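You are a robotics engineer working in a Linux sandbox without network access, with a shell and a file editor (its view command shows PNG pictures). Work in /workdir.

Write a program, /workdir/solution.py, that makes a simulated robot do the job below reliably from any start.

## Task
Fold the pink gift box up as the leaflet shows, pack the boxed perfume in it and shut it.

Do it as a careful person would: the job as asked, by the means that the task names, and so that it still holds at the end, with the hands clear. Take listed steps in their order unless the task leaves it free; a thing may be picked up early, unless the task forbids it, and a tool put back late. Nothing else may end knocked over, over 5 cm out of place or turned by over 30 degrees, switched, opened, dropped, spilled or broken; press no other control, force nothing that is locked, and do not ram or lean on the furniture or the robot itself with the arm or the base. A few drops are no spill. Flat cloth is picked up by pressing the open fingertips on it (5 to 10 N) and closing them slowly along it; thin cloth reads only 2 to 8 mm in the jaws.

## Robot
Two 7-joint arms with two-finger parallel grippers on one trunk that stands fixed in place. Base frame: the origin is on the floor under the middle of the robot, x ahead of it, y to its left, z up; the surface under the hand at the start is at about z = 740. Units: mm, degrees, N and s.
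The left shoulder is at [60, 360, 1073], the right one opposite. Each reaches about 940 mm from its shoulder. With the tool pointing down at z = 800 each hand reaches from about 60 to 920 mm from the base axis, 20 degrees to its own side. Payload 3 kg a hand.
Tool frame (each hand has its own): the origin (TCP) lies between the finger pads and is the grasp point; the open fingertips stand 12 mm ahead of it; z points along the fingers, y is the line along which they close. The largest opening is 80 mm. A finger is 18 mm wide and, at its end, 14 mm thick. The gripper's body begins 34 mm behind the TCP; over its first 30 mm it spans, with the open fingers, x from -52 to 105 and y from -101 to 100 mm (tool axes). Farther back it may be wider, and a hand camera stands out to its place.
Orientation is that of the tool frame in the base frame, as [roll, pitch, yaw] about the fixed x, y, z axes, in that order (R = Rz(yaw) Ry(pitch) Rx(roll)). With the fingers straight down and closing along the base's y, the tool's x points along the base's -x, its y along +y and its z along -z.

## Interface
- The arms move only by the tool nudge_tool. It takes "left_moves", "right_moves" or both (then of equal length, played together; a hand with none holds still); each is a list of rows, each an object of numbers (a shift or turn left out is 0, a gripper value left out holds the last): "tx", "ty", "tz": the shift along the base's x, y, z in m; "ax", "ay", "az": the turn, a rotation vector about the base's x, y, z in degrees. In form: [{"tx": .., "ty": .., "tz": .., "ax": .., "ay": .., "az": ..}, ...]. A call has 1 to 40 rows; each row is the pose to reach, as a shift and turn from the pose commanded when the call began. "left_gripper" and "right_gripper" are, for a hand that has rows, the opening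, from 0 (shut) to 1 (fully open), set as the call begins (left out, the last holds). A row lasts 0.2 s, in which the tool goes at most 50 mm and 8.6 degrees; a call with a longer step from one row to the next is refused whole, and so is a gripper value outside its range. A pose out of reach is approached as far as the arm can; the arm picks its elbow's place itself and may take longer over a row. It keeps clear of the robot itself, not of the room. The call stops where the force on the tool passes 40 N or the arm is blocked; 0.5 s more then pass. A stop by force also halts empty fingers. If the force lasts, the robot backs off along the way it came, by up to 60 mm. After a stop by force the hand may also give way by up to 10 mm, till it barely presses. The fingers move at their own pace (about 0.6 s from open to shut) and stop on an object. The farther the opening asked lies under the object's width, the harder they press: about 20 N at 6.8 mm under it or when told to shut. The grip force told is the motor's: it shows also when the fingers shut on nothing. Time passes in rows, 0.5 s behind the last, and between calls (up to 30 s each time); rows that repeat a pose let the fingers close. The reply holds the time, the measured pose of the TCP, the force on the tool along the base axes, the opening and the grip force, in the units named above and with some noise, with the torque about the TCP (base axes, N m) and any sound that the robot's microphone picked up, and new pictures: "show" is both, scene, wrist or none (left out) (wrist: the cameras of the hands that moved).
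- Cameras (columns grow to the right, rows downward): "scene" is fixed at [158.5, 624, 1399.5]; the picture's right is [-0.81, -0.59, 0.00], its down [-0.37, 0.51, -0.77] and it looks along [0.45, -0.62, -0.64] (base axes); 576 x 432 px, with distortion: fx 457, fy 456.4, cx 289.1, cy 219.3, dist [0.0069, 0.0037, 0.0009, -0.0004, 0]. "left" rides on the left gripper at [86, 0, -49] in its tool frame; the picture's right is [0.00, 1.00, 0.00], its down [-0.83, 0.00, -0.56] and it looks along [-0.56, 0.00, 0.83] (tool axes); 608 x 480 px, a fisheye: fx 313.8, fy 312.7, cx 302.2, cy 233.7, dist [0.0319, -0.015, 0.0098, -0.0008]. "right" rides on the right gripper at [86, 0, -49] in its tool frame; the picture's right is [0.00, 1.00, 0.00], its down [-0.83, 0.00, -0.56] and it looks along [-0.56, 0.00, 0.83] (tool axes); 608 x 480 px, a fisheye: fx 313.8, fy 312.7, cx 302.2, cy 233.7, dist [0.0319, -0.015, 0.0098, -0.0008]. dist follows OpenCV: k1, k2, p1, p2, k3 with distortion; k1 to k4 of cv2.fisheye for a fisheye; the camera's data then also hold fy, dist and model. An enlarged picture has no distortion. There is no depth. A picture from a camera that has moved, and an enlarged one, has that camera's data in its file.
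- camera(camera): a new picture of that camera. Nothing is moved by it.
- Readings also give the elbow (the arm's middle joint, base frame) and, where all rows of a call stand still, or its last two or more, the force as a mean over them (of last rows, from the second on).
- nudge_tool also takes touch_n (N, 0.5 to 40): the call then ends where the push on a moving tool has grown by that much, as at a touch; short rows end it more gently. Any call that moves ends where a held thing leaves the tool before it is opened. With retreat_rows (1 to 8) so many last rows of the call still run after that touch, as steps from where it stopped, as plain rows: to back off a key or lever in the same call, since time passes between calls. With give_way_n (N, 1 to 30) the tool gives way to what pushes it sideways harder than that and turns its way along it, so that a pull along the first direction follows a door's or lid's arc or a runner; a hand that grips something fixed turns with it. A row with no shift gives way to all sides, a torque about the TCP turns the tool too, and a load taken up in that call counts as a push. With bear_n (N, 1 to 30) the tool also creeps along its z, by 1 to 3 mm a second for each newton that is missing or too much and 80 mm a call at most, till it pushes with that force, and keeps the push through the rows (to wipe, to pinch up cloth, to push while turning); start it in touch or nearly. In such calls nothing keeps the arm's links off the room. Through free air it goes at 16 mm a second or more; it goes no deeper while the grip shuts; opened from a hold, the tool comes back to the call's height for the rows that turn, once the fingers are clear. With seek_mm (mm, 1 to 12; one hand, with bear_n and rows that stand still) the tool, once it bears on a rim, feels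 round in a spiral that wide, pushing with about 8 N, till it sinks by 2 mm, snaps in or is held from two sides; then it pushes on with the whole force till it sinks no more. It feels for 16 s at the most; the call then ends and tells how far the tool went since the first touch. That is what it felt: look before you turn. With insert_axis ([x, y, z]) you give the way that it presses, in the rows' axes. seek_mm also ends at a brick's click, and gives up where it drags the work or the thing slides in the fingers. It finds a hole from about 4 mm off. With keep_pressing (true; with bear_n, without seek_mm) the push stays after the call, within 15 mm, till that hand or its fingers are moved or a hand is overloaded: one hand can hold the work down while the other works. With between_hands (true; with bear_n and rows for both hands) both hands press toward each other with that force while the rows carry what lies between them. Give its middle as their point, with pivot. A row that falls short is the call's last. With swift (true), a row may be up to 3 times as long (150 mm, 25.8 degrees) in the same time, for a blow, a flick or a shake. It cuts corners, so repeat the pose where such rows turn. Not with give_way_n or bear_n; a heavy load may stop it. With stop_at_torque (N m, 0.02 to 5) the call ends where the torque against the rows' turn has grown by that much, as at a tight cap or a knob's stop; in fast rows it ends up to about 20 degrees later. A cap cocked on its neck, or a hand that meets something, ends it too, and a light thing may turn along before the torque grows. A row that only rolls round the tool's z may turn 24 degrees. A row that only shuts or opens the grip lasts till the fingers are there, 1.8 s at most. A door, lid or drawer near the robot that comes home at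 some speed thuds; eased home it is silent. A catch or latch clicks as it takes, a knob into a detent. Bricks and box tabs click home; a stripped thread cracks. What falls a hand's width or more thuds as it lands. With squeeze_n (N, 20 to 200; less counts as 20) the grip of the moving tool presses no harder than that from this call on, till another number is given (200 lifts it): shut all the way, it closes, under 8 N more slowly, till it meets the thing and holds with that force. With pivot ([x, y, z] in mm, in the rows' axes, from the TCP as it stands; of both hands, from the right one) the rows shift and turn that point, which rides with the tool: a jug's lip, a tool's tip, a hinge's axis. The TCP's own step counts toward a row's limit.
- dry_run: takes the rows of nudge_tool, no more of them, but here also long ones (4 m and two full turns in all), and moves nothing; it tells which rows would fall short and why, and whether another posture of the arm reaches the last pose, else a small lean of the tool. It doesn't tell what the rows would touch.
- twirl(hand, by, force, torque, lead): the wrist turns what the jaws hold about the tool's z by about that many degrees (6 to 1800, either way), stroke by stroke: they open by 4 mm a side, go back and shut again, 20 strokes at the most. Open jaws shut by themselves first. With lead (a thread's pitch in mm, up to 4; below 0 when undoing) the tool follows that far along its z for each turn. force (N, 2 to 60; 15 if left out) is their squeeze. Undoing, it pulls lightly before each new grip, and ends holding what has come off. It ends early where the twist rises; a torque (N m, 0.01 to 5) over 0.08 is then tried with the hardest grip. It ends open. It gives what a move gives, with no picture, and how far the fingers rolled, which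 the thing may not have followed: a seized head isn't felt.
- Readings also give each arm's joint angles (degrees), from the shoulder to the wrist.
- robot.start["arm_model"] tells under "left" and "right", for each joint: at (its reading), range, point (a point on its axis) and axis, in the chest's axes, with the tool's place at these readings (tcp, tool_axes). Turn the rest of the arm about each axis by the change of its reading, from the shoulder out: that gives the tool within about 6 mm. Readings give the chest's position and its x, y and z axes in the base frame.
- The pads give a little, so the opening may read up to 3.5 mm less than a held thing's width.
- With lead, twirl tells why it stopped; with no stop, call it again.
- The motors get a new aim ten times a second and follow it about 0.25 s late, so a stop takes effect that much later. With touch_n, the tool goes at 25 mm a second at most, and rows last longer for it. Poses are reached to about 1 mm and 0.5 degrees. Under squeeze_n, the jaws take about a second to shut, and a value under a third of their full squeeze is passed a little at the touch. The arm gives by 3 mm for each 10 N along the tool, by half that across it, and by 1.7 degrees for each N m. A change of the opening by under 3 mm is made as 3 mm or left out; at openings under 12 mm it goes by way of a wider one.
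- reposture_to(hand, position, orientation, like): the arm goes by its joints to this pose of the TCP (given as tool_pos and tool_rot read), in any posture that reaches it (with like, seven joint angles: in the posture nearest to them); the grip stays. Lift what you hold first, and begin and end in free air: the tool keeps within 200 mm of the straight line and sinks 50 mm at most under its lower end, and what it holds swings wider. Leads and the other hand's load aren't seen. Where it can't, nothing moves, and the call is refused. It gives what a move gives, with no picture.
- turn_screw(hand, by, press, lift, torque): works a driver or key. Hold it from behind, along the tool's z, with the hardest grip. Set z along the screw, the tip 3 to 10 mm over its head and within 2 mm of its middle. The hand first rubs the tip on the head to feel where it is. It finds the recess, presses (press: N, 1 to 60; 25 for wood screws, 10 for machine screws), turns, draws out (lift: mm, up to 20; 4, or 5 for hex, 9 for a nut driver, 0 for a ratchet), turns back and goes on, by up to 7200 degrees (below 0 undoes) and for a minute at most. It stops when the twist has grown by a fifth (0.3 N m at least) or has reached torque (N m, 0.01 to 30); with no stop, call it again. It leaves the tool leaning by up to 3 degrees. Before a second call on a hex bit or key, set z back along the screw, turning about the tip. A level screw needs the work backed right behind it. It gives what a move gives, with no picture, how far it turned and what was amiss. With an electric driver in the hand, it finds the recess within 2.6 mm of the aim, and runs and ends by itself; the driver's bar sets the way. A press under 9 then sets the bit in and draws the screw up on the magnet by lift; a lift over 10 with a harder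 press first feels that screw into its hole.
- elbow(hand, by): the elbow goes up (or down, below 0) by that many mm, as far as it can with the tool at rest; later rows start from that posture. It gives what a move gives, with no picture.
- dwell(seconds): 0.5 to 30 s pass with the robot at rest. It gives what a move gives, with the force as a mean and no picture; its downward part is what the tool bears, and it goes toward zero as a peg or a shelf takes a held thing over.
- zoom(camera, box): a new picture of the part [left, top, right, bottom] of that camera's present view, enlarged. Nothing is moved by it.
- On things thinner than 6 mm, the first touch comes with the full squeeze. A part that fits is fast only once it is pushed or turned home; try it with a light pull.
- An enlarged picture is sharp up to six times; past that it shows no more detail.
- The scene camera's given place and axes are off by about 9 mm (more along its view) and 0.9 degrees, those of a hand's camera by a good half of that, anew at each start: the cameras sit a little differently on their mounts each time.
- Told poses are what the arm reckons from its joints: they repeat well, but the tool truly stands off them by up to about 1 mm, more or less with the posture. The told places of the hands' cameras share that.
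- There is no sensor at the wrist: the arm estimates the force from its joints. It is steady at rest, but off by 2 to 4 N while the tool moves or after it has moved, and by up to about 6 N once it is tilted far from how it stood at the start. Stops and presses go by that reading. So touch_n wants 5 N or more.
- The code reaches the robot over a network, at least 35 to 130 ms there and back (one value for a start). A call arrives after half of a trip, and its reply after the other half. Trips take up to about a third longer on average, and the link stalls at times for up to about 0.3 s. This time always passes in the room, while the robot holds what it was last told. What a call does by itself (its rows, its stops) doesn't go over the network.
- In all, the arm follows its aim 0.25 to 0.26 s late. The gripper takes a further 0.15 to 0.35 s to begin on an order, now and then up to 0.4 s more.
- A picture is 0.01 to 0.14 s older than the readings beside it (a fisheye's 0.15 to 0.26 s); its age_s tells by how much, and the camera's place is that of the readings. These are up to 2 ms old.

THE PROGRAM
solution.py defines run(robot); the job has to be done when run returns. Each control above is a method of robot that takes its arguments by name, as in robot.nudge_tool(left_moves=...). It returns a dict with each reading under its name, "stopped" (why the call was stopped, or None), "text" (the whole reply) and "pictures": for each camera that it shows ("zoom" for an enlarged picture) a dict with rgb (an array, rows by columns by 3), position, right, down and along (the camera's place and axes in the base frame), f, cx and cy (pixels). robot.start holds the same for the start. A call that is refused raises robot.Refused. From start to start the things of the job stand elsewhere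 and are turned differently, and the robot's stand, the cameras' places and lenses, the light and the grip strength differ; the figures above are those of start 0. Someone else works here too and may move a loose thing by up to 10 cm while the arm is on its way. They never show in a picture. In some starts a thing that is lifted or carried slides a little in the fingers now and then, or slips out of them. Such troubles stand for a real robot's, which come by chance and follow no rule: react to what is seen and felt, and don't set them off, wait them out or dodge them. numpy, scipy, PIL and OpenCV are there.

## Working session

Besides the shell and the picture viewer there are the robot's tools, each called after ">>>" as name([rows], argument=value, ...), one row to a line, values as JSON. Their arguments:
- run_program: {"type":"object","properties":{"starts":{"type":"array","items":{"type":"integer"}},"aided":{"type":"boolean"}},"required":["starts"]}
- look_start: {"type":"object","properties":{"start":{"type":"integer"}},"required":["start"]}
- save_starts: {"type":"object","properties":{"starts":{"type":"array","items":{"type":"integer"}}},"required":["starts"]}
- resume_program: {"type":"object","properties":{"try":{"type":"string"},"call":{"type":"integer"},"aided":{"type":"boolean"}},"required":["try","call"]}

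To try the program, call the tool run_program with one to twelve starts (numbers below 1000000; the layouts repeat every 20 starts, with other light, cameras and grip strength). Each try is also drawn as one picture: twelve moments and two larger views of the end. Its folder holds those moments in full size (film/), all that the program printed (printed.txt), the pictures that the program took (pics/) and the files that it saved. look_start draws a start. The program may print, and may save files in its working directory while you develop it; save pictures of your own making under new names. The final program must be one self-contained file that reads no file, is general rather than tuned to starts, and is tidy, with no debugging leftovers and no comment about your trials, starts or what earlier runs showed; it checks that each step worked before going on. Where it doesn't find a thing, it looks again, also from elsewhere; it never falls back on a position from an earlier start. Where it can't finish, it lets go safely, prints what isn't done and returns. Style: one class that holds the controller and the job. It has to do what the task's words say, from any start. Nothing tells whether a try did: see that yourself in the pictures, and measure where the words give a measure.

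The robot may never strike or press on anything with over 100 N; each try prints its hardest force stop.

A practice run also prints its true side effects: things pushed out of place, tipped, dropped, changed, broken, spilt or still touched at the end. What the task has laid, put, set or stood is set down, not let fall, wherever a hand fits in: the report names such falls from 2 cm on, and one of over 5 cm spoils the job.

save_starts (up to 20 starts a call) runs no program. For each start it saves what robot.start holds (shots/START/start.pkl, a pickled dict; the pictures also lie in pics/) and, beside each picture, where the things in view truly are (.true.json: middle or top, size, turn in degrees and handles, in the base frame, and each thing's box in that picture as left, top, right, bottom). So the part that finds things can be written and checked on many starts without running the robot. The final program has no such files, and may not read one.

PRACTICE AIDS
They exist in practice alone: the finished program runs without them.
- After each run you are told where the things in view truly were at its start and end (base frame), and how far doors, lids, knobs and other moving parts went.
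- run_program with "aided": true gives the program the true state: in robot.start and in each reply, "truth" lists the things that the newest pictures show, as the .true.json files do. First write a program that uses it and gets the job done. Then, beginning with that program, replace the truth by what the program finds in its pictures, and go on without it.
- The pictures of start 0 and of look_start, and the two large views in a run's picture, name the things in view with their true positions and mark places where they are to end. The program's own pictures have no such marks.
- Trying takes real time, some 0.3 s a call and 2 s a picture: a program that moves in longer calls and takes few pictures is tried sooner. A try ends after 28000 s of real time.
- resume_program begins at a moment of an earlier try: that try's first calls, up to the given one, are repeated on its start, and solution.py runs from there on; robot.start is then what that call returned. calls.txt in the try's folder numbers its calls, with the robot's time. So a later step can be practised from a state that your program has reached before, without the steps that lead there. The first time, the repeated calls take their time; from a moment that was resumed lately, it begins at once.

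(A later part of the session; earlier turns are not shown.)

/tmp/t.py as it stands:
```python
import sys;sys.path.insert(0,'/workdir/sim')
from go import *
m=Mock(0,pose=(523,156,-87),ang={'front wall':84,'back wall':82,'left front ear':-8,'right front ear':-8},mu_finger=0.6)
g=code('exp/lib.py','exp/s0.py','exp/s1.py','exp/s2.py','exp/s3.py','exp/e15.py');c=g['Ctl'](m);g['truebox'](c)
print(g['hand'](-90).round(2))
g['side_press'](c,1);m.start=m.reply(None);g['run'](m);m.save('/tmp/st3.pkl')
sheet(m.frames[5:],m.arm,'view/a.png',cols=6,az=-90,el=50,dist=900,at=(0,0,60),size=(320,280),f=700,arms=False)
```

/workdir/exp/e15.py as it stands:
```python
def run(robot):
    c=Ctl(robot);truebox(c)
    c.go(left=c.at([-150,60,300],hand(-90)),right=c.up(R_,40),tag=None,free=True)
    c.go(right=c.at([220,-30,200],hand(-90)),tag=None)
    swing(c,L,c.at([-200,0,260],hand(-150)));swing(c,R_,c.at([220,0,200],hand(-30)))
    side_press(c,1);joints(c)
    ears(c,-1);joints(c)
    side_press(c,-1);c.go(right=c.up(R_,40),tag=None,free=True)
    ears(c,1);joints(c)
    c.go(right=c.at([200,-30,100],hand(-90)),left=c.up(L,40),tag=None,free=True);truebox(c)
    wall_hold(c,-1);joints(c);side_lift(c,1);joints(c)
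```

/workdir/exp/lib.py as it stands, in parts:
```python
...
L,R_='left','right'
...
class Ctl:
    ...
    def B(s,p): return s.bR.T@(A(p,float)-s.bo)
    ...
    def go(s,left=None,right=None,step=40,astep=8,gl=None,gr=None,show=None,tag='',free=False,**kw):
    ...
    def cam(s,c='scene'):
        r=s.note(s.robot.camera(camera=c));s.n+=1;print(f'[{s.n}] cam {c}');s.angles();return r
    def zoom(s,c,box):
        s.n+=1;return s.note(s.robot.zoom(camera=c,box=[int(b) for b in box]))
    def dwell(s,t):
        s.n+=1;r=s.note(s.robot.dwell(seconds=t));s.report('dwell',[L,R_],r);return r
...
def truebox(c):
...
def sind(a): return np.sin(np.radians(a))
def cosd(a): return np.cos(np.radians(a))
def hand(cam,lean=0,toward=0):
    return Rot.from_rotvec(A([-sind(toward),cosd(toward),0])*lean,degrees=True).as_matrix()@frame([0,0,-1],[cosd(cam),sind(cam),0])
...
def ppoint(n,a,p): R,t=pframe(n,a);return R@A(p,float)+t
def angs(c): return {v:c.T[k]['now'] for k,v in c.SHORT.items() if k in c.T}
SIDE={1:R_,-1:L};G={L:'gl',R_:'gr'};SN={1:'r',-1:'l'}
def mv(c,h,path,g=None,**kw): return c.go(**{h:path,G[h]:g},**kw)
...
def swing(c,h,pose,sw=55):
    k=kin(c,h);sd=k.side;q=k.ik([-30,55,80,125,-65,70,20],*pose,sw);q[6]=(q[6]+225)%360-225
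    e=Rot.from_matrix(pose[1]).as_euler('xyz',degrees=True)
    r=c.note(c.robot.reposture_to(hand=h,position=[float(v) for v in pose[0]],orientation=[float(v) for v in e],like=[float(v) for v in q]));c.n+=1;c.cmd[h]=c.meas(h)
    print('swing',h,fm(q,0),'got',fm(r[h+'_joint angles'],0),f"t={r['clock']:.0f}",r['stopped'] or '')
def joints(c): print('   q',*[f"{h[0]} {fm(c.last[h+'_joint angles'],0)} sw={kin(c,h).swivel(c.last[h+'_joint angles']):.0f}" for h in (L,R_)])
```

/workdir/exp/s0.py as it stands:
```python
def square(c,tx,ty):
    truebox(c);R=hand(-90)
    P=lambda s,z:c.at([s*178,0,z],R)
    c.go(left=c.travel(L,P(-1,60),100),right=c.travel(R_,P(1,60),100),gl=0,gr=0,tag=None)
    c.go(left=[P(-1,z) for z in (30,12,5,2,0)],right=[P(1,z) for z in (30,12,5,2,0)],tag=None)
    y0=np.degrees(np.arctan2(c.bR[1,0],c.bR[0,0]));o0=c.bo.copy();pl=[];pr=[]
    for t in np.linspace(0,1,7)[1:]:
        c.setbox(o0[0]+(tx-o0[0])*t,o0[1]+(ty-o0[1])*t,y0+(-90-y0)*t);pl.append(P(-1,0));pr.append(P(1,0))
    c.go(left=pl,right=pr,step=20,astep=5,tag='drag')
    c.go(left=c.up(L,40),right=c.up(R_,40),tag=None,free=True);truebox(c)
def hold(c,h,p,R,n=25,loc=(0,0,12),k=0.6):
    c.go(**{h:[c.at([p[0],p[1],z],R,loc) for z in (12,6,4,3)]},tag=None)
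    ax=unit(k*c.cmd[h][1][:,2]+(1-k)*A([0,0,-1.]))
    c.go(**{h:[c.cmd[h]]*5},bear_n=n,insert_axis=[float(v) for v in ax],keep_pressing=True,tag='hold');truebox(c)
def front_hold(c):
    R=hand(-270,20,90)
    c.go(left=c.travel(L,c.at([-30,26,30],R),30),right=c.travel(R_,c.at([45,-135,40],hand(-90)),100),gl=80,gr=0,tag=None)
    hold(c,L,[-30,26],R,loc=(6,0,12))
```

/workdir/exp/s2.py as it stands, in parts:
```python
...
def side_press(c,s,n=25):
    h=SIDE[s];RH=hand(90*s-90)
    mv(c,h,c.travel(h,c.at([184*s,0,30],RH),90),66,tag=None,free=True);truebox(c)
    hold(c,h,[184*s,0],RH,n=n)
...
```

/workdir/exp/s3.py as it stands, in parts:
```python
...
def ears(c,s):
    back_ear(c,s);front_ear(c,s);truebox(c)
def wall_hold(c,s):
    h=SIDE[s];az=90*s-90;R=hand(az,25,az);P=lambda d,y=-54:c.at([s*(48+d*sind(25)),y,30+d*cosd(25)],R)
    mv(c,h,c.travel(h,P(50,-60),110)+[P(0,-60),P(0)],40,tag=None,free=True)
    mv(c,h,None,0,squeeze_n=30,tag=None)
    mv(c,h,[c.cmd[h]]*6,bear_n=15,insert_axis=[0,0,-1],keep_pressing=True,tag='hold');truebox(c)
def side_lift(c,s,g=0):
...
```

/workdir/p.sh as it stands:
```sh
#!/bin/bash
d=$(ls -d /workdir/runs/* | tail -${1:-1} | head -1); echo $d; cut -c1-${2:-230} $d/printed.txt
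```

```bash
cd /workdir && cat >> exp/s3.py <<'EOF'
def raise_back(c,h):
    s=1 if h==R_ else -1;E=lambda y,z:c.at([30*s,y,z],hand(-90),(8.7,0,12))
    mv(c,h,c.travel(h,E(165,240),250)+[E(165,183),E(100,190),E(50,195),E(30,195)],0,tag='raise',free=True);c.dwell(2)
    mv(c,h,[E(110,195),E(110,250)],tag='off')
def side_roll(c,s):
    h=SIDE[s];R=hand(-90);g=48;n=SN[s];a=angs(c)
    P=lambda u,z:c.at([s*u,0,z],R,(0,s*(g/2+13.5),12))
    t=ppoint(n+'i',a,[s*209,0,-1.5]);u0,z0=s*t[0],t[2];b0=np.degrees(np.arctan2(z0-1.5,u0-88.3));r0=np.hypot(z0-1.5,u0-88.3)
    mv(c,h,[P(u0+15,max(z0,c.B(c.cmd[h][0])[2])),P(u0+8,z0-12)],g,tag='behind',free=True)
    mv(c,h,[P(88.3+(r0-5)*cosd(b),1.5+r0*sind(b)-12) for b in np.arange(b0,90,8)]+[P(89,110)],tag='up')
    mv(c,h,[P(88.3+1.5*cosd(f)-51*sind(f),59.5+51*cosd(f)+1.5*sind(f)) for f in range(15,91,15)],tag='over');c.dwell(2)
    mv(c,h,[P(37.3,50)],tag='down')
    T=lambda g,z:c.at([s*(90.5-g/2),0,z],R)
    mv(c,h,[T(40,50)]*3,40,tag='40');mv(c,h,[T(40,z) for z in (40,30,20)],tag='low')
    for g in (32,24,17,11): mv(c,h,[T(g,20)]*3,g,tag=str(g))
    mv(c,h,[T(11,20)]*6,0,squeeze_n=30,tag='squeeze');c.dwell(3)
    mv(c,h,[T(11,20)]*4,24,tag='open');mv(c,h,c.up(h,60),tag='out',show='wrist')
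EOF
cat >> exp/e15.py <<'EOF'
    side_roll(c,1)
EOF
sed -i 's/wall_hold(c,-1);joints(c);side_lift(c,1)/wall_hold(c,-1);raise_back(c,R_);side_lift(c,1)/' exp/e15.py
time python /tmp/t.py | cut -c1-170 | tail -22; ./mk.sh exp/lib.py exp/s0.py exp/s1.py exp/s2.py exp/s3.py exp/e15.py
```

```text
[54] off t=129 R p=232,-28,88 e=0.0,0.0,-0.0 F=0,0,0 o=0 | F=90 B=79 TUCK=1 lfe=89 rfe=89 lbe=83 rbe=83 ro=16 ri=-1 | 526,156,742 -87 0
   q l -73,74,65,142,-87,39,-28 sw=69 r 35,99,1,6,-7,163,25 sw=-179
[55] behind t=131 R p=252,0,44 e=0.0,0.0,0.0 F=-0,0,0 o=48 STOP stopped in row 4 (right hand): the force on the tool passed its limit at 40 N | F=90 B=79 TUCK=1 lfe=89 rf
[56] up t=131 R p=242,-1,43 e=0.0,0.0,0.0 F=1,0,0 o=48 STOP stopped in row 1 (right hand): the force on the tool passed its limit at 40 N | F=90 B=80 TUCK=1 lfe=89 rfe=89
    !! {'right unreachable': '127 69 [ 47.  99.   4.   6.  -8. 143.  35.]', 'arms close': (-23, 7, 6)}
[57] over t=134 R p=74,-0,75 e=-0.5,-0.2,1.9 F=-1,-0,7 o=48 | F=90 B=80 TUCK=1 lfe=88 rfe=90 lbe=82 rbe=89 ro=88 rt=52 ri=45 | 526,165,741 -87 0
[58] dwell t=136 L p=-53,-54,40 e=0.7,-0.4,-0.9 F=-1,-0,0 o=3 R p=74,-0,74 e=-0.4,-0.2,1.5 F=-0,-0,5 o=48 | F=90 B=80 TUCK=1 lfe=88 rfe=89 lbe=82 rbe=89 ro=88 rt=53 ri=45
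    !! {'right unreachable': '121 68 [ 47.  99.   4.   6.  -8. 142.  35.]', 'arms close': (-22, 7, 6)}
[59] down t=137 R p=74,-0,64 e=-0.4,-0.2,1.6 F=-0,-0,6 o=48 | F=90 B=80 TUCK=1 lfe=88 rfe=90 lbe=82 rbe=89 ro=89 rt=71 ri=48 | 526,165,741 -87 0
[60] 40 t=138 R p=70,-0,63 e=-0.4,-0.2,1.5 F=-0,-0,6 o=40 | F=90 B=80 TUCK=1 lfe=88 rfe=90 lbe=82 rbe=89 ro=89 rt=72 ri=46 | 526,165,741 -87 0
[61] low t=139 R p=70,-0,33 e=-0.8,-0.1,1.2 F=-2,-0,5 o=40 | F=90 B=80 TUCK=1 lfe=88 rfe=90 lbe=82 rbe=90 ro=90 rt=83 ri=69 | 526,165,741 -87 0
[62] 32 t=140 R p=73,-0,32 e=-1.6,-0.3,-0.2 F=-5,-1,-0 o=33 | F=90 B=81 TUCK=1 lfe=88 rfe=89 lbe=82 rbe=89 ro=88 rt=82 ri=76 | 526,163,742 -87 0
[63] 24 t=141 R p=77,-0,32 e=-1.6,-0.3,-0.4 F=-4,-1,-1 o=25 | F=90 B=81 TUCK=1 lfe=88 rfe=90 lbe=82 rbe=89 lo=1 ro=89 rt=83 ri=84 | 526,161,743 -88 1
    !! {'right unreachable': '102 65 [ 45.  99.   2.   6.  -4. 140.  37.]', 'arms close': (-3, 7, 6), 'touch right wall top / right body': ''}
[64] 17 t=143 R p=80,-0,32 e=-2.0,-0.3,-0.2 F=-6,-1,-0 o=18 | F=90 B=81 TUCK=1 lfe=88 rfe=90 lbe=82 rbe=89 lo=1 ro=89 rt=84 ri=89 | 526,159,744 -88 1
[65] 11 t=144 R p=83,-0,32 e=-1.8,-0.3,-0.2 F=-5,-1,-0 o=12 | F=90 B=81 TUCK=1 lfe=88 rfe=90 lbe=82 rbe=90 lo=1 ro=89 rt=85 ri=94 | 527,158,744 -88 1
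    !! {'right unreachable': '100 65 [ 44.  99.   1.   6.  -3. 140.  38.]', 'arms close': (5, 7, 5)}
[66] squeeze t=146 R p=84,-0,31 e=-1.3,-0.0,-0.5 F=-3,1,-2 o=9 | F=90 B=82 TUCK=1 lfe=88 rfe=90 lbe=82 rbe=89 lo=1 ro=89 rt=88 ri=93 | 527,157,744 -88 1
[67] dwell t=149 L p=-47,-53,41 e=7.4,0.8,0.4 F=10,3,1 o=3 R p=84,-0,31 e=-1.3,-0.0,-0.5 F=-10,-3,-1 o=9 | F=90 B=82 TUCK=1 lfe=87 rfe=89 lbe=82 rbe=89 ro=89 rt=90 ri=91 
    !! {'right unreachable': '100 66 [ 44.  99.   1.   6.  -3. 140.  38.]', 'arms close': (7, 7, 5)}
[68] open t=150 R p=84,-0,32 e=-1.1,-0.2,0.0 F=-3,-0,0 o=24 | F=89 B=82 TUCK=1 lfe=88 rfe=90 lbe=82 rbe=89 lo=1 ro=89 rt=84 ri=85 | 527,156,743 -88 1
[69] out t=151 R p=85,0,91 e=-0.0,0.0,-0.5 F=1,0,-1 o=25 | F=92 B=82 TUCK=1 lfe=88 rfe=89 lbe=82 rbe=87 lo=6 ro=78 rt=55 ri=57 | 527,154,752 -88 6
real	0m45.581s
user	0m45.637s
sys	0m0.091s
```

```bash
cd /workdir && python - <<'EOF'
s=open('/workdir/exp/s3.py').read()
s=s.replace("""    P=lambda u,z:c.at([s*u,0,z],R,(0,s*(g/2+13.5),12))
    t=ppoint""","""    P=lambda u,z,g=g:c.at([s*u,0,z],R,(0,s*(g/2+13.5),12))
    t=ppoint""")
s=s.replace("P(u0+15,max(z0,c.B(c.cmd[h][0])[2])),P(u0+8,z0-12)],g,tag","P(u0+15,max(z0,c.B(c.cmd[h][0])[2]),0),P(u0+8,z0-12,0)],0,tag")
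s=s.replace("""1.5+r0*sind(b)-12) for b in np.arange(b0,90,8)]+[P(89,110)],tag='up')""","""1.5+r0*sind(b)-12,0) for b in np.arange(b0,90,8)]+[P(89,110,0)],tag='up');c.dwell(2)
    mv(c,h,[P(130,102,0),P(155,98,0)],tag=None);mv(c,h,[c.cmd[h]]*3+[P(130,102),P(89,110)],g,tag='up2')""")
open('/workdir/exp/s3.py','w').write(s)
EOF
cat > exp/e15.py <<'EOF'
def run(robot):
    c=Ctl(robot);truebox(c)
    c.go(left=c.at([-150,60,300],hand(-90)),right=c.up(R_,40),tag=None,free=True)
    c.go(right=c.at([220,-30,200],hand(-90)),tag=None)
    swing(c,L,c.at([-200,0,260],hand(-150)));swing(c,R_,c.at([220,0,200],hand(-30)))
    side_press(c,1)
    ears(c,-1)
    side_press(c,-1);c.go(right=c.up(R_,40),tag=None,free=True)
    ears(c,1);joints(c)
    side_press(c,1);c.go(left=c.up(L,40),tag=None,free=True);raise_back(c,L)
    mv(c,L,c.at([-200,40,250],hand(-150)),tag=None)
    wall_hold(c,-1);c.go(right=c.up(R_,40),tag=None,free=True);side_lift(c,1);joints(c)
    side_roll(c,1)
EOF
time python /tmp/t.py | cut -c1-170 | tail -32; ./mk.sh exp/lib.py exp/s0.py exp/s1.py exp/s2.py exp/s3.py exp/e15.py
```

```text
[40] dwell t=98 L p=-184,-0,15 e=-0.6,0.0,0.0 F=-2,-0,26 o=66 R p=69,-61,38 e=0.7,0.2,0.2 F=2,1,1 o=40 | F=80 B=84 LID=-1 lfe=89 rfe=153 lbe=83 rbe=83 | 526,157,741 -87 0
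[41] out t=100 R p=112,-65,87 e=0.0,0.0,-0.0 F=0,0,0 o=40 | F=81 B=84 LID=-1 lfe=89 rfe=89 lbe=83 rbe=83 | 526,157,742 -87 0
   q l -73,64,65,135,-87,55,-33 sw=58 r -33,71,69,125,-82,37,-7 sw=64
[44] hold t=105 R p=184,-0,15 e=0.0,0.0,0.0 F=0,-0,25 o=66 | F=81 B=83 LID=-1 lfe=89 rfe=89 lbe=83 rbe=83 | 526,157,742 -87 0
[46] raise t=112 L p=-30,39,207 e=0.0,0.3,-0.2 F=0,1,-1 o=0 | F=81 B=92 LID=8 TUCK=1 lfe=89 rfe=89 lbe=83 rbe=83 ri=1 | 526,157,742 -87 0
[47] dwell t=114 L p=-30,39,207 e=-0.0,-0.0,0.0 F=0,1,-0 o=0 R p=184,-0,15 e=0.0,-0.0,-0.0 F=0,-0,25 o=66 | F=82 B=92 LID=8 TUCK=1 lfe=89 rfe=89 lbe=83 rbe=83 ri=1 | 526,
[48] off t=115 L p=-30,118,262 e=-0.0,-0.3,0.2 F=0,0,0 o=0 | F=80 B=83 LID=1 TUCK=1 lfe=89 rfe=89 lbe=83 rbe=83 | 526,157,742 -87 0
[52] hold t=124 L p=-53,-54,41 e=0.0,0.0,0.0 F=0,0,15 o=3 | F=90 B=75 LID=1 TUCK=1 lfe=89 rfe=89 lbe=83 rbe=83 | 526,157,742 -87 0
[55] pre t=130 R p=222,-28,12 e=0.9,0.0,0.0 F=3,0,0 o=-0 | F=90 B=75 LID=1 TUCK=1 lfe=89 rfe=89 lbe=83 rbe=83 | 526,157,742 -87 0
[56] lift t=132 R p=214,-28,53 e=0.0,0.0,-0.0 F=0,0,0 o=-0 | F=90 B=76 LID=1 TUCK=1 lfe=89 rfe=89 lbe=83 rbe=83 lo=1 ro=1 rt=-1 ri=-1 | 526,157,742 -87 0
[57] lift t=133 R p=161,-28,116 e=0.0,0.0,-0.0 F=0,0,0 o=-0 | F=90 B=76 LID=1 TUCK=1 lfe=89 rfe=89 lbe=83 rbe=83 ro=1 rt=-1 ri=-1 | 526,157,742 -87 0
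[58] dwell t=136 L p=-53,-54,41 e=-0.1,-0.0,-0.3 F=0,0,15 o=3 R p=161,-28,116 e=-0.0,0.0,-0.0 F=0,0,0 o=0 | F=90 B=75 LID=1 TUCK=1 lfe=89 rfe=89 lbe=83 rbe=83 ro=1 rt=-1 
[59] off t=138 R p=232,-28,88 e=-0.0,0.0,-0.0 F=0,0,0 o=0 | F=90 B=75 LID=1 TUCK=1 lfe=89 rfe=89 lbe=83 rbe=83 ro=1 rt=-1 ri=-1 | 526,157,742 -87 0
   q l -70,67,63,143,-83,32,-29 sw=61 r -33,49,64,126,-63,49,70 sw=43
[60] behind t=139 R p=231,-0,12 e=0.0,0.0,0.0 F=0,0,0 o=-0 STOP stopped in row 4 (right hand): the force on the tool passed its limit at 40 N | F=90 B=75 LID=1 TUCK=1 lfe
[61] up t=140 R p=229,0,12 e=0.0,0.0,0.0 F=-0,-0,0 o=0 STOP stopped in row 1 (right hand): the force on the tool passed its limit at 40 N | F=90 B=77 LID=1 TUCK=1 lfe=89 
[62] dwell t=142 L p=-53,-54,41 e=-0.2,-0.0,-0.2 F=-0,0,0 o=3 R p=229,0,12 e=-0.0,0.0,0.0 F=-0,-0,0 o=0 | F=90 B=77 LID=1 TUCK=1 lfe=89 rfe=89 lbe=83 rbe=83 ro=1 rt=-1 ri
[64] up2 t=145 R p=127,0,122 e=0.0,0.0,-0.0 F=0,0,0 o=48 | F=90 B=78 TUCK=1 lfe=89 rfe=89 lbe=83 rbe=83 ro=1 rt=-1 ri=-1 | 526,157,742 -87 0
[65] over t=147 R p=75,0,73 e=0.0,0.0,-0.0 F=0,0,0 o=48 | F=90 B=78 TUCK=1 lfe=89 rfe=89 lbe=83 rbe=83 ro=1 rt=-1 ri=-1 | 526,157,742 -87 0
[66] dwell t=149 L p=-53,-54,41 e=-0.2,-0.0,-0.2 F=-0,0,0 o=3 R p=75,0,73 e=0.0,0.0,-0.0 F=0,0,0 o=48 | F=90 B=78 TUCK=1 lfe=89 rfe=89 lbe=83 rbe=83 ro=1 rt=-1 ri=-1 | 52
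    !! {'arms close': (24, 10, 7)}
[67] down t=150 R p=75,0,62 e=0.0,0.0,-0.0 F=0,0,0 o=48 | F=90 B=78 TUCK=1 lfe=89 rfe=89 lbe=83 rbe=83 ro=1 rt=-1 ri=-1 | 526,157,742 -87 0
[68] 40 t=151 R p=71,0,62 e=0.0,0.0,-0.0 F=0,0,0 o=40 | F=90 B=78 TUCK=1 lfe=89 rfe=89 lbe=83 rbe=83 ro=1 rt=-1 ri=-1 | 526,157,742 -87 0
[69] low t=152 R p=71,-1,32 e=0.1,-0.5,0.3 F=0,-2,1 o=40 | F=90 B=86 TUCK=1 lfe=89 rfe=89 lbe=83 rbe=82 ro=1 ri=-1 | 527,158,741 -86 0
[70] 32 t=153 R p=75,-0,32 e=0.1,-0.3,0.2 F=0,-1,1 o=32 | F=90 B=86 TUCK=1 lfe=89 rfe=89 lbe=83 rbe=82 ro=1 ri=-1 | 527,158,742 -86 0
[71] 24 t=155 R p=79,-0,32 e=0.1,-0.3,0.2 F=0,-1,1 o=24 | F=90 B=86 TUCK=1 lfe=89 rfe=89 lbe=83 rbe=82 ro=1 ri=-1 | 527,158,742 -86 0
[72] 17 t=156 R p=82,-0,32 e=0.1,-0.3,0.2 F=0,-1,1 o=17 | F=90 B=86 TUCK=1 lfe=89 rfe=89 lbe=83 rbe=82 ro=1 ri=-1 | 527,158,742 -86 0
[73] 11 t=157 R p=85,-0,32 e=0.1,-0.3,0.2 F=0,-1,1 o=11 | F=90 B=86 TUCK=1 lfe=89 rfe=89 lbe=83 rbe=82 ro=1 ri=-1 | 527,158,742 -86 0
[74] squeeze t=159 R p=85,-0,32 e=0.1,-0.4,0.3 F=0,-2,1 o=3 | F=90 B=86 TUCK=1 lfe=89 rfe=89 lbe=83 rbe=86 ro=1 ri=-1 | 528,158,742 -86 0
[75] dwell t=162 L p=-53,-54,41 e=-0.3,0.4,-0.3 F=-0,2,-0 o=3 R p=85,-0,32 e=0.2,-0.4,0.3 F=1,-1,1 o=3 | F=90 B=86 TUCK=1 lfe=89 rfe=89 lbe=83 rbe=86 ro=1 ri=-1 | 528,158
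[76] open t=163 R p=85,-0,32 e=0.0,-0.2,0.1 F=0,-1,1 o=24 | F=90 B=86 TUCK=1 lfe=89 rfe=89 lbe=83 rbe=75 ro=1 ri=-1 | 527,157,742 -87 0
[77] out t=164 R p=85,0,92 e=0.0,0.0,-0.0 F=0,0,0 o=24 | F=90 B=82 TUCK=1 lfe=89 rfe=89 lbe=83 rbe=75 ro=1 ri=-1 | 526,157,742 -87 0
real	0m43.480s
user	0m43.467s
sys	0m0.100s
```

>>> resume_program(try="022_start0", call=42, aided=true)

```text
start 0: the program ran to its end; ended at 264 s after 77 calls; force stops 0; side effects: gift box front is still touched; picture: runs/027_start0/film.png
truly, at the start (base frame, mm): pink gift box middle [532.0, 153.0, 741.0], turned -80.0 degrees; boxed perfume middle [581.0, -165.0, 756.0], turned 160.0 degrees; pink gift box inside top [536.0, 154.0, 743.0], turned -80.0 degrees; pink gift box left wall top middle [505.0, 301.0, 741.0], turned to 0.0 degrees (shut 90.0, open 0.0); pink gift box left outer wall middle [511.0, 269.0, 741.0], turned to -0.0 degrees (shut 90.0, open 0.0); pink gift box left front ear middle [432.0, 245.0, 741.0], turned to -0.0 degrees (shut 90.0, open 0.0); pink gift box left inner wall middle [499.0, 332.0, 741.0], turned to 0.0 degrees (shut 90.0, open 0.0); pink gift box left back ear middle [593.0, 275.0, 741.0], turned to 0.0 degrees (shut 90.0, open 0.0); pink gift box front wall middle [451.0, 138.0, 741.0], turned to 0.0 degrees (shut 90.0, open 0.0); pink gift box back wall middle [614.0, 168.0, 741.0], turned to -0.0 degrees (shut 90.0, open 0.0); pink gift box left lid wing middle [677.0, 280.0, 741.0], turned to 0.0 degrees (shut 90.0, open 0.0); pink gift box lid middle [694.0, 183.0, 741.0], turned to -0.0 degrees (shut 90.0, open 0.0); pink gift box right front ear middle [472.0, 32.0, 741.0], turned to -0.0 degrees (shut 90.0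, open 0.0); pink gift box right outer wall middle [553.0, 38.0, 741.0], turned to -0.0 degrees (shut 90.0, open 0.0); pink gift box right back ear middle [632.0, 61.0, 741.0], turned to 0.0 degrees (shut 90.0, open 0.0); pink gift box right wall top middle [559.0, 6.0, 741.0], turned to 0.0 degrees (shut 90.0, open 0.0)
truly, at the end (base frame, mm): pink gift box middle [525.0, 155.0, 742.0], turned -87.0 degrees; boxed perfume middle [581.0, -165.0, 756.0], turned 160.0 degrees; pink gift box inside top [529.0, 155.0, 743.0], turned -87.0 degrees; pink gift box right inner wall middle [530.0, 59.0, 801.0], turned to 64.2 degrees (shut 90.0, open 0.0); pink gift box left front ear middle [490.0, 241.0, 769.0], turned to 84.1 degrees (shut 90.0, open 0.0); pink gift box front wall middle [471.0, 153.0, 770.0], turned to 89.5 degrees (shut 90.0, open 0.0); pink gift box right wall top middle [531.0, 31.0, 790.0], turned to 48.3 degrees (shut 90.0, open 0.0); pink gift box right front ear middle [499.0, 67.0, 769.0], turned to 86.0 degrees (shut 90.0, open 0.0); pink gift box right back ear middle [563.0, 70.0, 772.0], turned to 84.5 degrees (shut 90.0, open 0.0); pink gift box right outer wall middle [530.0, 48.0, 764.0], turned to 50.9 degrees (shut 90.0, open 0.0); pink gift box right lid wing middle [597.0, 60.0, 852.0], turned to 0.0 degrees (shut 90.0, open 0.0); pink gift box left outer wall middle [520.0, 272.0, 742.0], turned to 0.8 degrees (shut 90.0, open 0.0); pink gift box left back ear middle [555.0, 244.0, 772.0], turned to 83.3 degrees (shut 90.0, open 0.0); pink gift box lid middle [592.0, 158.0, 851.0], turned to 1.0 degrees (shut 90.0, open 0.0); pink gift box left wall top middle [518.0, 305.0, 742.0], turned to -0.2 degrees (shut 90.0, open 0.0);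 pink gift box back wall middle [583.0, 158.0, 770.0], turned to 82.6 degrees (shut 90.0, open 0.0)
truly, parts that move: pink gift box left wall top turns from 90 (shut) to 0 (open) degrees: 0 at the start, -0.2 to 0 on the way, -0.2 at the end; pink gift box left outer wall turns from 90 (shut) to 0 (open) degrees: -0 at the start, -0 to 1.2 on the way, 0.8 at the end; pink gift box left front ear turns from 90 (shut) to 0 (open) degrees: -0 at the start, -7.9 to 145.7 on the way, 84.1 at the end; pink gift box left inner wall turns from 90 (shut) to 0 (open) degrees: 0 at the start, 0 to 0.2 on the way, 0.2 at the end; pink gift box left back ear turns from 90 (shut) to 0 (open) degrees: 0 at the start, -4.7 to 144.8 on the way, 83.3 at the end; pink gift box front wall turns from 90 (shut) to 0 (open) degrees: 0 at the start, 0 to 90.5 on the way, 89.5 at the end; pink gift box back wall turns from 90 (shut) to 0 (open) degrees: -0 at the start, -0 to 92.6 on the way, 82.6 at the end; pink gift box left lid wing turns from 90 (shut) to 0 (open) degrees: 0 at the start, 0 to 0 on the way, 0 at the end
 | 524,156,742 -88 0
[61] up t=238 R p=103,-0,122 e=0.6,-0.3,0.5 F=1,0,1 o=0 | F=90 B=82 LID=1 lfe=84 rfe=89 lbe=83 rbe=88 ro=83 rt=10 ri=6 | 524,156,742 -87 0
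[62] dwell t=241 L p=-52,-54,40 e=-0.3,0.8,-0.4 F=-3,-2,15 o=3 R p=103,-0,122 e=0.9,-0.2,0.5 F=1,0,0 o=0 | F=90 B=82 LID=1 lfe=84 rfe=89 lbe=83 rbe=88 ro=83 rt=9 ri=6 | 524,156,742 -87 0
[64] up2 t=244 R p=127,-0,122 e=0.2,-0.1,0.2 F=1,0,-2 o=48 | F=90 B=81 lfe=84 rfe=89 lbe=83 rbe=89 ro=86 rt=7 ri=4 | 524,156,742 -87 0
[65] over t=246 R p=75,0,74 e=0.0,0.1,1.0 F=1,-2,2 o=48 | F=90 B=81 LID=1 lfe=84 rfe=90 lbe=83 rbe=90 ro=90 rt=67 ri=26 | 525,156,741 -87 0
[66] dwell t=248 L p=-52,-54,40 e=-0.3,1.0,-0.4 F=-2,-3,15 o=3 R p=75,0,74 e=0.1,0.2,1.0 F=0,1,2 o=48 | F=90 B=82 LID=1 lfe=84 rfe=90 lbe=83 rbe=90 ro=90 rt=68 ri=24 | 525,156,741 -87 0
[67] down t=249 R p=75,-0,64 e=0.2,-0.0,1.7 F=1,0,5 o=48 | F=90 B=82 LID=1 lfe=84 rfe=90 lbe=83 rbe=90 ro=90 rt=75 ri=35 | 525,156,741 -87 0
[68] 40 t=250 R p=71,-0,63 e=0.1,-0.1,1.1 F=2,1,2 o=41 | F=90 B=82 LID=1 lfe=84 rfe=89 lbe=83 rbe=89 ro=89 rt=79 ri=31 | 525,156,742 -87 0
[69] low t=252 R p=71,0,32 e=0.4,0.3,0.4 F=-2,1,2 o=41 | F=90 B=83 LID=1 lfe=84 rfe=89 lbe=83 rbe=89 ro=89 rt=86 ri=58 | 525,156,742 -87 0
[70] 32 t=253 R p=75,-0,33 e=0.9,-0.0,0.7 F=1,-2,1 o=31 | F=90 B=83 LID=1 lfe=84 rfe=89 lbe=83 rbe=90 ro=89 rt=87 ri=66 | 525,156,742 -87 0
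[71] 24 t=254 R p=78,0,33 e=-0.5,0.2,1.1 F=-0,0,1 o=26 | F=90 B=84 LID=1 lfe=84 rfe=89 lbe=83 rbe=89 lo=1 ro=89 rt=88 ri=71 | 525,156,742 -87 0
[72] 17 t=255 R p=82,-0,32 e=0.0,-0.4,0.1 F=-2,-3,-1 o=18 | F=90 B=84 LID=1 lfe=84 rfe=89 lbe=83 rbe=89 lo=1 ro=89 rt=81 ri=87 | 525,155,741 -87 0
[73] 11 t=256 R p=86,-0,32 e=0.0,0.0,0.0 F=1,-4,0 o=10 STOP stopped in row 3 (right hand): the held thing left the tool | F=90 B=84 LID=1 lfe=84 rfe=90 lbe=83 rbe=90 lo=1 ro=90 rt=70 ri=108 | 525,155,741 -87 0
[74] squeeze t=258 R p=86,0,32 e=0.9,0.5,0.0 F=2,0,1 o=9 | F=90 B=84 LID=1 lfe=84 rfe=90 lbe=83 rbe=90 lo=1 ro=90 rt=69 ri=111 | 525,155,742 -87 0
[75] dwell t=262 L p=-51,-54,39 e=0.6,1.3,-1.0 F=-1,-1,14 o=3 R p=86,0,32 e=0.9,0.4,0.0 F=2,-0,1 o=9 | F=90 B=84 LID=1 lfe=84 rfe=90 lbe=83 rbe=90 lo=1 ro=90 rt=69 ri=111 | 525,155,742 -87 0
[76] open t=263 R p=85,-0,32 e=-0.3,-0.2,0.2 F=0,-1,1 o=24 | F=90 B=84 LID=1 lfe=84 rfe=89 lbe=83 rbe=89 lo=1 ro=89 rt=69 ri=99 | 525,155,742 -87 0
[77] out t=264 R p=85,-0,92 e=0.0,-0.1,0.0 F=-0,1,0 o=24 | F=90 B=83 LID=1 lfe=84 rfe=86 lbe=83 rbe=84 lo=1 ro=51 rt=48 ri=64 | 525,155,742 -87 0
```

```bash
cd /workdir && ./p.sh 1 175 | grep -v -e dwell -e 'mid ' | head -28; wc -l runs/027_start0/calls.txt
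```

```text
/workdir/runs/027_start0
  OFF right [ -0.9  -1.  -11.7] 0 
swing left -97,53,106,137,-53,73,-17 got -97,52,106,137,-53,73,-18 t=106 
swing right -42,54,85,119,-59,70,7 got -42,51,84,120,-57,67,6 t=108 
[7] hold t=113 R p=185,1,15 e=0.0,0.0,0.0 F=9,-5,27 o=66 | F=84 B=82 LID=1 TUCK=-4 lfe=-8 rfe=-8 lbe=-5 rbe=-5 | 523,155,742 -87 0
[9] low t=119 L p=-119,-5,21 e=-0.4,0.3,0.6 F=-2,1,-0 o=50 | F=84 B=82 lfe=-8 rfe=-8 lbe=61 rbe=-5 | 522,155,742 -87 0
[12] ear t=126 L p=-29,27,40 e=0.3,0.4,0.8 F=-1,2,1 o=50 | F=84 B=69 LID=1 lfe=-8 rfe=-8 lbe=145 rbe=-5 | 522,155,742 -87 0
[15] out t=133 L p=-71,-5,86 e=-0.3,0.2,-0.1 F=1,2,1 o=50 | F=84 B=69 LID=1 lfe=-8 rfe=-8 lbe=83 rbe=-5 | 523,155,742 -87 0
[17] low t=138 L p=-107,-47,21 e=-0.1,-0.3,1.0 F=-2,-0,-1 o=40 | F=87 B=69 lfe=80 rfe=-8 lbe=83 rbe=-5 | 523,155,742 -87 0
[20] ear t=144 L p=-69,-60,39 e=-0.4,0.8,0.8 F=-2,1,0 o=40 | F=75 B=69 lfe=146 rfe=-8 lbe=83 rbe=-5 | 523,155,742 -87 0
[22] out t=150 L p=-112,-66,88 e=-0.2,-0.5,0.4 F=0,0,-1 o=40 | F=80 lfe=84 rfe=-8 lbe=83 rbe=-5 | 523,155,742 -87 0
[25] hold t=155 L p=-184,-0,15 e=0.0,0.0,0.0 F=-4,-3,24 o=66 | F=80 lfe=84 rfe=-8 lbe=83 rbe=-5 | 523,155,742 -87 0
  OFF right [ -1.3   0.1 -11. ] 0 
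[28] low t=162 R p=118,-5,20 e=-0.4,-0.4,0.2 F=1,1,-2 o=50 | F=80 B=84 lfe=84 rfe=-8 lbe=83 rbe=63 | 523,155,742 -87 0
[31] ear t=170 R p=28,27,40 e=-1.2,0.3,0.4 F=1,-2,1 o=50 | F=80 B=69 LID=1 lfe=84 rfe=-8 lbe=83 rbe=145 | 523,155,742 -87 0
[34] out t=177 R p=69,-5,86 e=-1.2,-0.2,0.4 F=0,1,0 o=50 | F=80 B=69 LID=1 lfe=84 rfe=-8 lbe=83 rbe=84 | 523,155,742 -87 0
[36] low t=182 R p=107,-46,20 e=0.0,0.6,-0.1 F=1,-1,0 o=40 | F=87 B=69 lfe=84 rfe=81 lbe=83 rbe=84 | 523,155,742 -87 0
[39] ear t=188 R p=69,-60,39 e=0.2,1.1,0.8 F=2,1,-1 o=40 | F=74 B=69 lfe=84 rfe=145 lbe=83 rbe=84 | 523,155,742 -87 0
[41] out t=194 R p=112,-65,88 e=0.2,0.1,0.5 F=0,-1,-1 o=40 | F=80 lfe=84 rfe=84 lbe=83 rbe=84 | 523,155,742 -87 0
   q l -74,65,66,135,-88,56,-32 sw=59 r -32,69,68,125,-79,36,-8 sw=62
[44] hold t=199 R p=184,-0,15 e=0.0,0.0,0.0 F=6,-4,24 o=66 | F=80 lfe=84 rfe=84 lbe=83 rbe=84 | 523,155,742 -87 0
  OFF left [-0.6 -0.1 -8.7] 0 
[46] raise t=205 L p=-30,39,207 e=-0.4,0.4,-0.2 F=0,1,1 o=0 | F=80 B=93 LID=8 TUCK=-4 lfe=84 rfe=84 lbe=83 rbe=84 | 523,155,742 -87 0
[48] off t=209 L p=-30,119,262 e=0.1,0.6,-0.1 F=0,1,-0 o=0 | F=80 B=83 LID=1 TUCK=-4 lfe=84 rfe=84 lbe=83 rbe=84 | 523,155,742 -87 0
[52] hold t=219 L p=-53,-53,40 e=0.0,0.0,0.0 F=-2,-3,15 o=3 | F=90 B=83 lfe=84 rfe=84 lbe=83 rbe=84 | 523,155,742 -87 0
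  OFF right [ -0.2   0.7 -10.4] 0 
[55] pre t=226 R p=225,-28,13 e=3.6,0.4,0.8 F=9,-1,5 o=0 | F=90 B=83 LID=1 lfe=84 rfe=84 lbe=83 | 524,155,742 -87 0
[56] lift t=228 R p=215,-28,54 e=1.7,0.0,0.7 F=2,-1,0 o=0 | F=90 B=83 lfe=84 rfe=84 lbe=83 rbe=84 ro=8 rt=12 ri=11 | 524,156,742 -88 0
119 runs/027_start0/calls.txt
```

```bash
cd /workdir && cat > exp/e18.py <<'EOF'
def run(robot):
    c=Ctl(robot);truebox(c);h=R_;s=1;R=hand(-90)
    T=lambda g,z:c.at([s*(90.5-g/2),0,z],R)
    def tx(r): print('    ',r['text'].split('clock')[0][:200],[k for k in r if k not in robot.start])
    for n in (10,18,28):
        tx(mv(c,h,[c.cmd[h]]*8,bear_n=n,tag=f'bear {n}'))
    r=c.cam('right');robot.zoom(camera='right',box=[200,250,400,480])
    tx(mv(c,h,[c.cmd[h]]*4,12,tag='loosen'))
    tx(mv(c,h,[c.cmd[h]]*10,bear_n=25,tag=f'bear'))
    tx(mv(c,h,[c.cmd[h]]*6,0,squeeze_n=60,tag='squeeze'))
    tx(mv(c,h,[T(11,20)]*4,24,tag='open'));mv(c,h,c.up(h,60),tag='out',show='wrist')
EOF
./mk.sh exp/lib.py exp/s0.py exp/s1.py exp/s2.py exp/s3.py exp/e18.py;./p.sh 1 175 | sed -n '/\[55\]/,/\[61\]/p'
```

```text
[55] pre t=226 R p=225,-28,13 e=3.6,0.4,0.8 F=9,-1,5 o=0 | F=90 B=83 LID=1 lfe=84 rfe=84 lbe=83 | 524,155,742 -87 0
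[56] lift t=228 R p=215,-28,54 e=1.7,0.0,0.7 F=2,-1,0 o=0 | F=90 B=83 lfe=84 rfe=84 lbe=83 rbe=84 ro=8 rt=12 ri=11 | 524,156,742 -88 0
[57] lift t=229 R p=161,-29,116 e=-0.3,-0.9,0.1 F=-0,0,2 o=0 | F=90 B=82 lfe=84 rfe=84 lbe=83 rbe=84 ro=7 rt=1 ri=-1 | 524,156,742 -88 0
[58] dwell t=233 L p=-53,-53,40 e=-0.6,0.9,-0.2 F=-4,-4,16 o=3 R p=161,-29,116 e=-0.1,-0.8,0.1 F=-1,-0,2 o=0 | F=90 B=82 lfe=84 rfe=84 lbe=83 rbe=84 ro=7 rt=1 ri=-1 | 524,156,
[59] off t=234 R p=232,-29,88 e=0.2,-0.5,0.3 F=-1,-0,0 o=0 | F=90 B=82 LID=1 lfe=84 rfe=84 lbe=83 ro=7 rt=1 ri=-1 | 524,156,742 -88 0
   q l -72,71,64,143,-86,36,-28 sw=66 r -32,45,62,127,-60,46,69 sw=39
[60] behind t=235 R p=229,-0,14 e=-0.4,-0.4,-0.0 F=1,-0,-1 o=0 | F=90 B=82 lfe=84 rfe=84 lbe=83 rbe=84 ro=7 rt=1 ri=-1 | 524,156,742 -88 0
[61] up t=238 R p=103,-0,122 e=0.6,-0.3,0.5 F=1,0,1 o=0 | F=90 B=82 LID=1 lfe=84 rfe=89 lbe=83 rbe=88 ro=83 rt=10 ri=6 | 524,156,742 -87 0
```

>>> resume_program(try="027_start0", call=116, aided=true)

```text
start 0: the program ran to its end; ended at 274 s after 10 calls; force stops 0; side effects: gift box front is still touched; picture: runs/028_start0/film.png
truly, at the start (base frame, mm): pink gift box middle [532.0, 153.0, 741.0], turned -80.0 degrees; boxed perfume middle [581.0, -165.0, 756.0], turned 160.0 degrees; pink gift box inside top [536.0, 154.0, 743.0], turned -80.0 degrees; pink gift box left wall top middle [505.0, 301.0, 741.0], turned to 0.0 degrees (shut 90.0, open 0.0); pink gift box left outer wall middle [511.0, 269.0, 741.0], turned to -0.0 degrees (shut 90.0, open 0.0); pink gift box left front ear middle [432.0, 245.0, 741.0], turned to -0.0 degrees (shut 90.0, open 0.0); pink gift box left inner wall middle [499.0, 332.0, 741.0], turned to 0.0 degrees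 (shut 90.0, open 0.0); pink gift box left back ear middle [593.0, 275.0, 741.0], turned to 0.0 degrees (shut 90.0, open 0.0); pink gift box front wall middle [451.0, 138.0, 741.0], turned to 0.0 degrees (shut 90.0, open 0.0); pink gift box back wall middle [614.0, 168.0, 741.0], turned to -0.0 degrees (shut 90.0, open 0.0); pink gift box left lid wing middle [677.0, 280.0, 741.0], turned to 0.0 degrees (shut 90.0, open 0.0); pink gift box lid middle [694.0, 183.0, 741.0], turned to -0.0 degrees (shut 90.0, open 0.0); pink gift box right front ear middle [472.0, 32.0, 741.0], turned to -0.0 degrees (shut 90.0, open 0.0); pink gift box right outer wall middle [553.0, 38.0, 741.0], turned to -0.0 degrees (shut 90.0, open 0.0); pink gift box right back ear middle [632.0, 61.0, 741.0], turned to 0.0 degrees (shut 90.0, open 0.0); pink gift box right wall top middle [559.0, 6.0, 741.0], turned to 0.0 degrees (shut 90.0, open 0.0)
truly, at the end (base frame, mm): pink gift box middle [525.0, 156.0, 742.0], turned -87.0 degrees; boxed perfume middle [581.0, -165.0, 756.0], turned 160.0 degrees; pink gift box inside top [529.0, 156.0, 743.0], turned -87.0 degrees; pink gift box right wall top middle [530.0, 70.0, 800.0], turned to 89.6 degrees (shut 90.0, open 0.0); pink gift box left front ear middle [490.0, 241.0, 769.0], turned to 84.1 degrees (shut 90.0, open 0.0); pink gift box right inner wall middle [530.0, 74.0, 771.0], turned to 89.7 degrees (shut 90.0, open 0.0); pink gift box right outer wall middle [530.0, 67.0, 771.0], turned to 89.5 degrees (shut 90.0, open 0.0); pink gift box front wall middle [471.0, 153.0, 770.0], turned to 89.5 degrees (shut 90.0, open 0.0); pink gift box right front ear middle [499.0, 69.0, 769.0], turned to 89.5 degrees (shut 90.0, open 0.0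); pink gift box right back ear middle [561.0, 72.0, 770.0], turned to 89.4 degrees (shut 90.0, open 0.0); pink gift box right lid wing middle [587.0, 60.0, 853.0], turned to 0.0 degrees (shut 90.0, open 0.0); pink gift box left outer wall middle [520.0, 273.0, 742.0], turned to 0.9 degrees (shut 90.0, open 0.0); pink gift box left back ear middle [552.0, 245.0, 770.0], turned to 83.3 degrees (shut 90.0, open 0.0); pink gift box lid middle [582.0, 158.0, 852.0], turned to 1.1 degrees (shut 90.0, open 0.0); pink gift box back wall middle [580.0, 158.0, 771.0], turned to 87.9 degrees (shut 90.0, open 0.0); pink gift box left wall top middle [518.0, 305.0, 742.0], turned to -0.2 degrees (shut 90.0, open 0.0)
truly, parts that move: pink gift box left wall top turns from 90 (shut) to 0 (open) degrees: 0 at the start, -0.2 to 0 on the way, -0.2 at the end; pink gift box left outer wall turns from 90 (shut) to 0 (open) degrees: -0 at the start, -0 to 1.2 on the way, 0.9 at the end; pink gift box left front ear turns from 90 (shut) to 0 (open) degrees: -0 at the start, -7.9 to 145.7 on the way, 84.1 at the end; pink gift box left inner wall turns from 90 (shut) to 0 (open) degrees: 0 at the start, 0 to 0.2 on the way, 0.2 at the end; pink gift box left back ear turns from 90 (shut) to 0 (open) degrees: 0 at the start, -4.7 to 144.8 on the way, 83.3 at the end; pink gift box front wall turns from 90 (shut) to 0 (open) degrees: 0 at the start, 0 to 90.5 on the way, 89.5 at the end; pink gift box back wall turns from 90 (shut) to 0 (open) degrees: -0 at the start, -0 to 92.6 on the way, 87.9 at the end; pink gift box left lid wing turns from 90 (shut) to 0 (open) degrees: 0 at the start, 0 to 0 on the way, 0 at the end
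[1] bear 10 t=260 R p=85,-1,32 e=0.0,0.0,0.0 F=4,-2,10 o=9 | F=90 B=84 LID=1 lfe=84 rfe=90 lbe=83 rbe=90 lo=1 ro=90 rt=69 ri=111 | 525,155,741 -87 0
      []
[2] bear 18 t=262 R p=85,-1,32 e=0.0,0.0,0.0 F=8,-5,19 o=9 | F=90 B=84 LID=1 lfe=84 rfe=90 lbe=83 rbe=90 lo=1 ro=90 rt=69 ri=111 | 525,155,741 -87 0
      []
[3] bear 28 t=264 R p=85,-0,28 e=0.0,0.0,0.0 F=12,-2,28 o=10 heard=click, click | F=90 B=87 LID=1 lfe=84 rfe=90 lbe=83 rbe=90 lo=1 ro=90 rt=80 ri=100 | 525,155,741 -87 0
      ['heard']
[4] cam right
       | F=90 B=87 LID=1 lfe=84 rfe=90 lbe=83 rbe=90 lo=1 ro=90 rt=80 ri=100 | 525,155,741 -87 0
[5] loosen t=267 R p=84,0,28 e=-0.3,0.1,0.1 F=1,2,3 o=12 | F=90 B=88 LID=1 lfe=84 rfe=90 lbe=83 rbe=90 lo=1 ro=90 rt=80 ri=99 | 525,156,742 -87 0
      []
[6] bear t=270 R p=83,0,26 e=0.0,0.0,0.0 F=5,-3,26 o=13 | F=90 B=88 LID=1 lfe=84 rfe=90 lbe=83 rbe=90 lo=1 ro=90 rt=90 ri=91 | 525,156,741 -87 0
      []
[7] squeeze t=272 R p=85,0,27 e=1.5,-0.1,0.1 F=7,-4,23 o=10 | F=90 B=88 LID=1 lfe=84 rfe=90 lbe=83 rbe=90 lo=1 ro=90 rt=91 ri=90 | 525,156,741 -87 0
      []
[8] open t=273 R p=85,0,27 e=-0.1,0.0,-5.4 F=1,-0,10 o=24 | F=90 B=88 LID=1 lfe=84 rfe=90 lbe=83 rbe=90 lo=1 ro=90 rt=91 ri=90 | 525,156,741 -87 0
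      []
  OFF right [ 0.4 -1.9 -9.9] 1 
[9] out t=274 R p=87,0,82 e=1.9,0.4,-9.9 F=-1,-1,-0 o=24 | F=90 B=88 LID=1 lfe=84 rfe=90 lbe=83 rbe=89 lo=1 ro=90 rt=90 ri=90 | 525,156,742 -87 0
```

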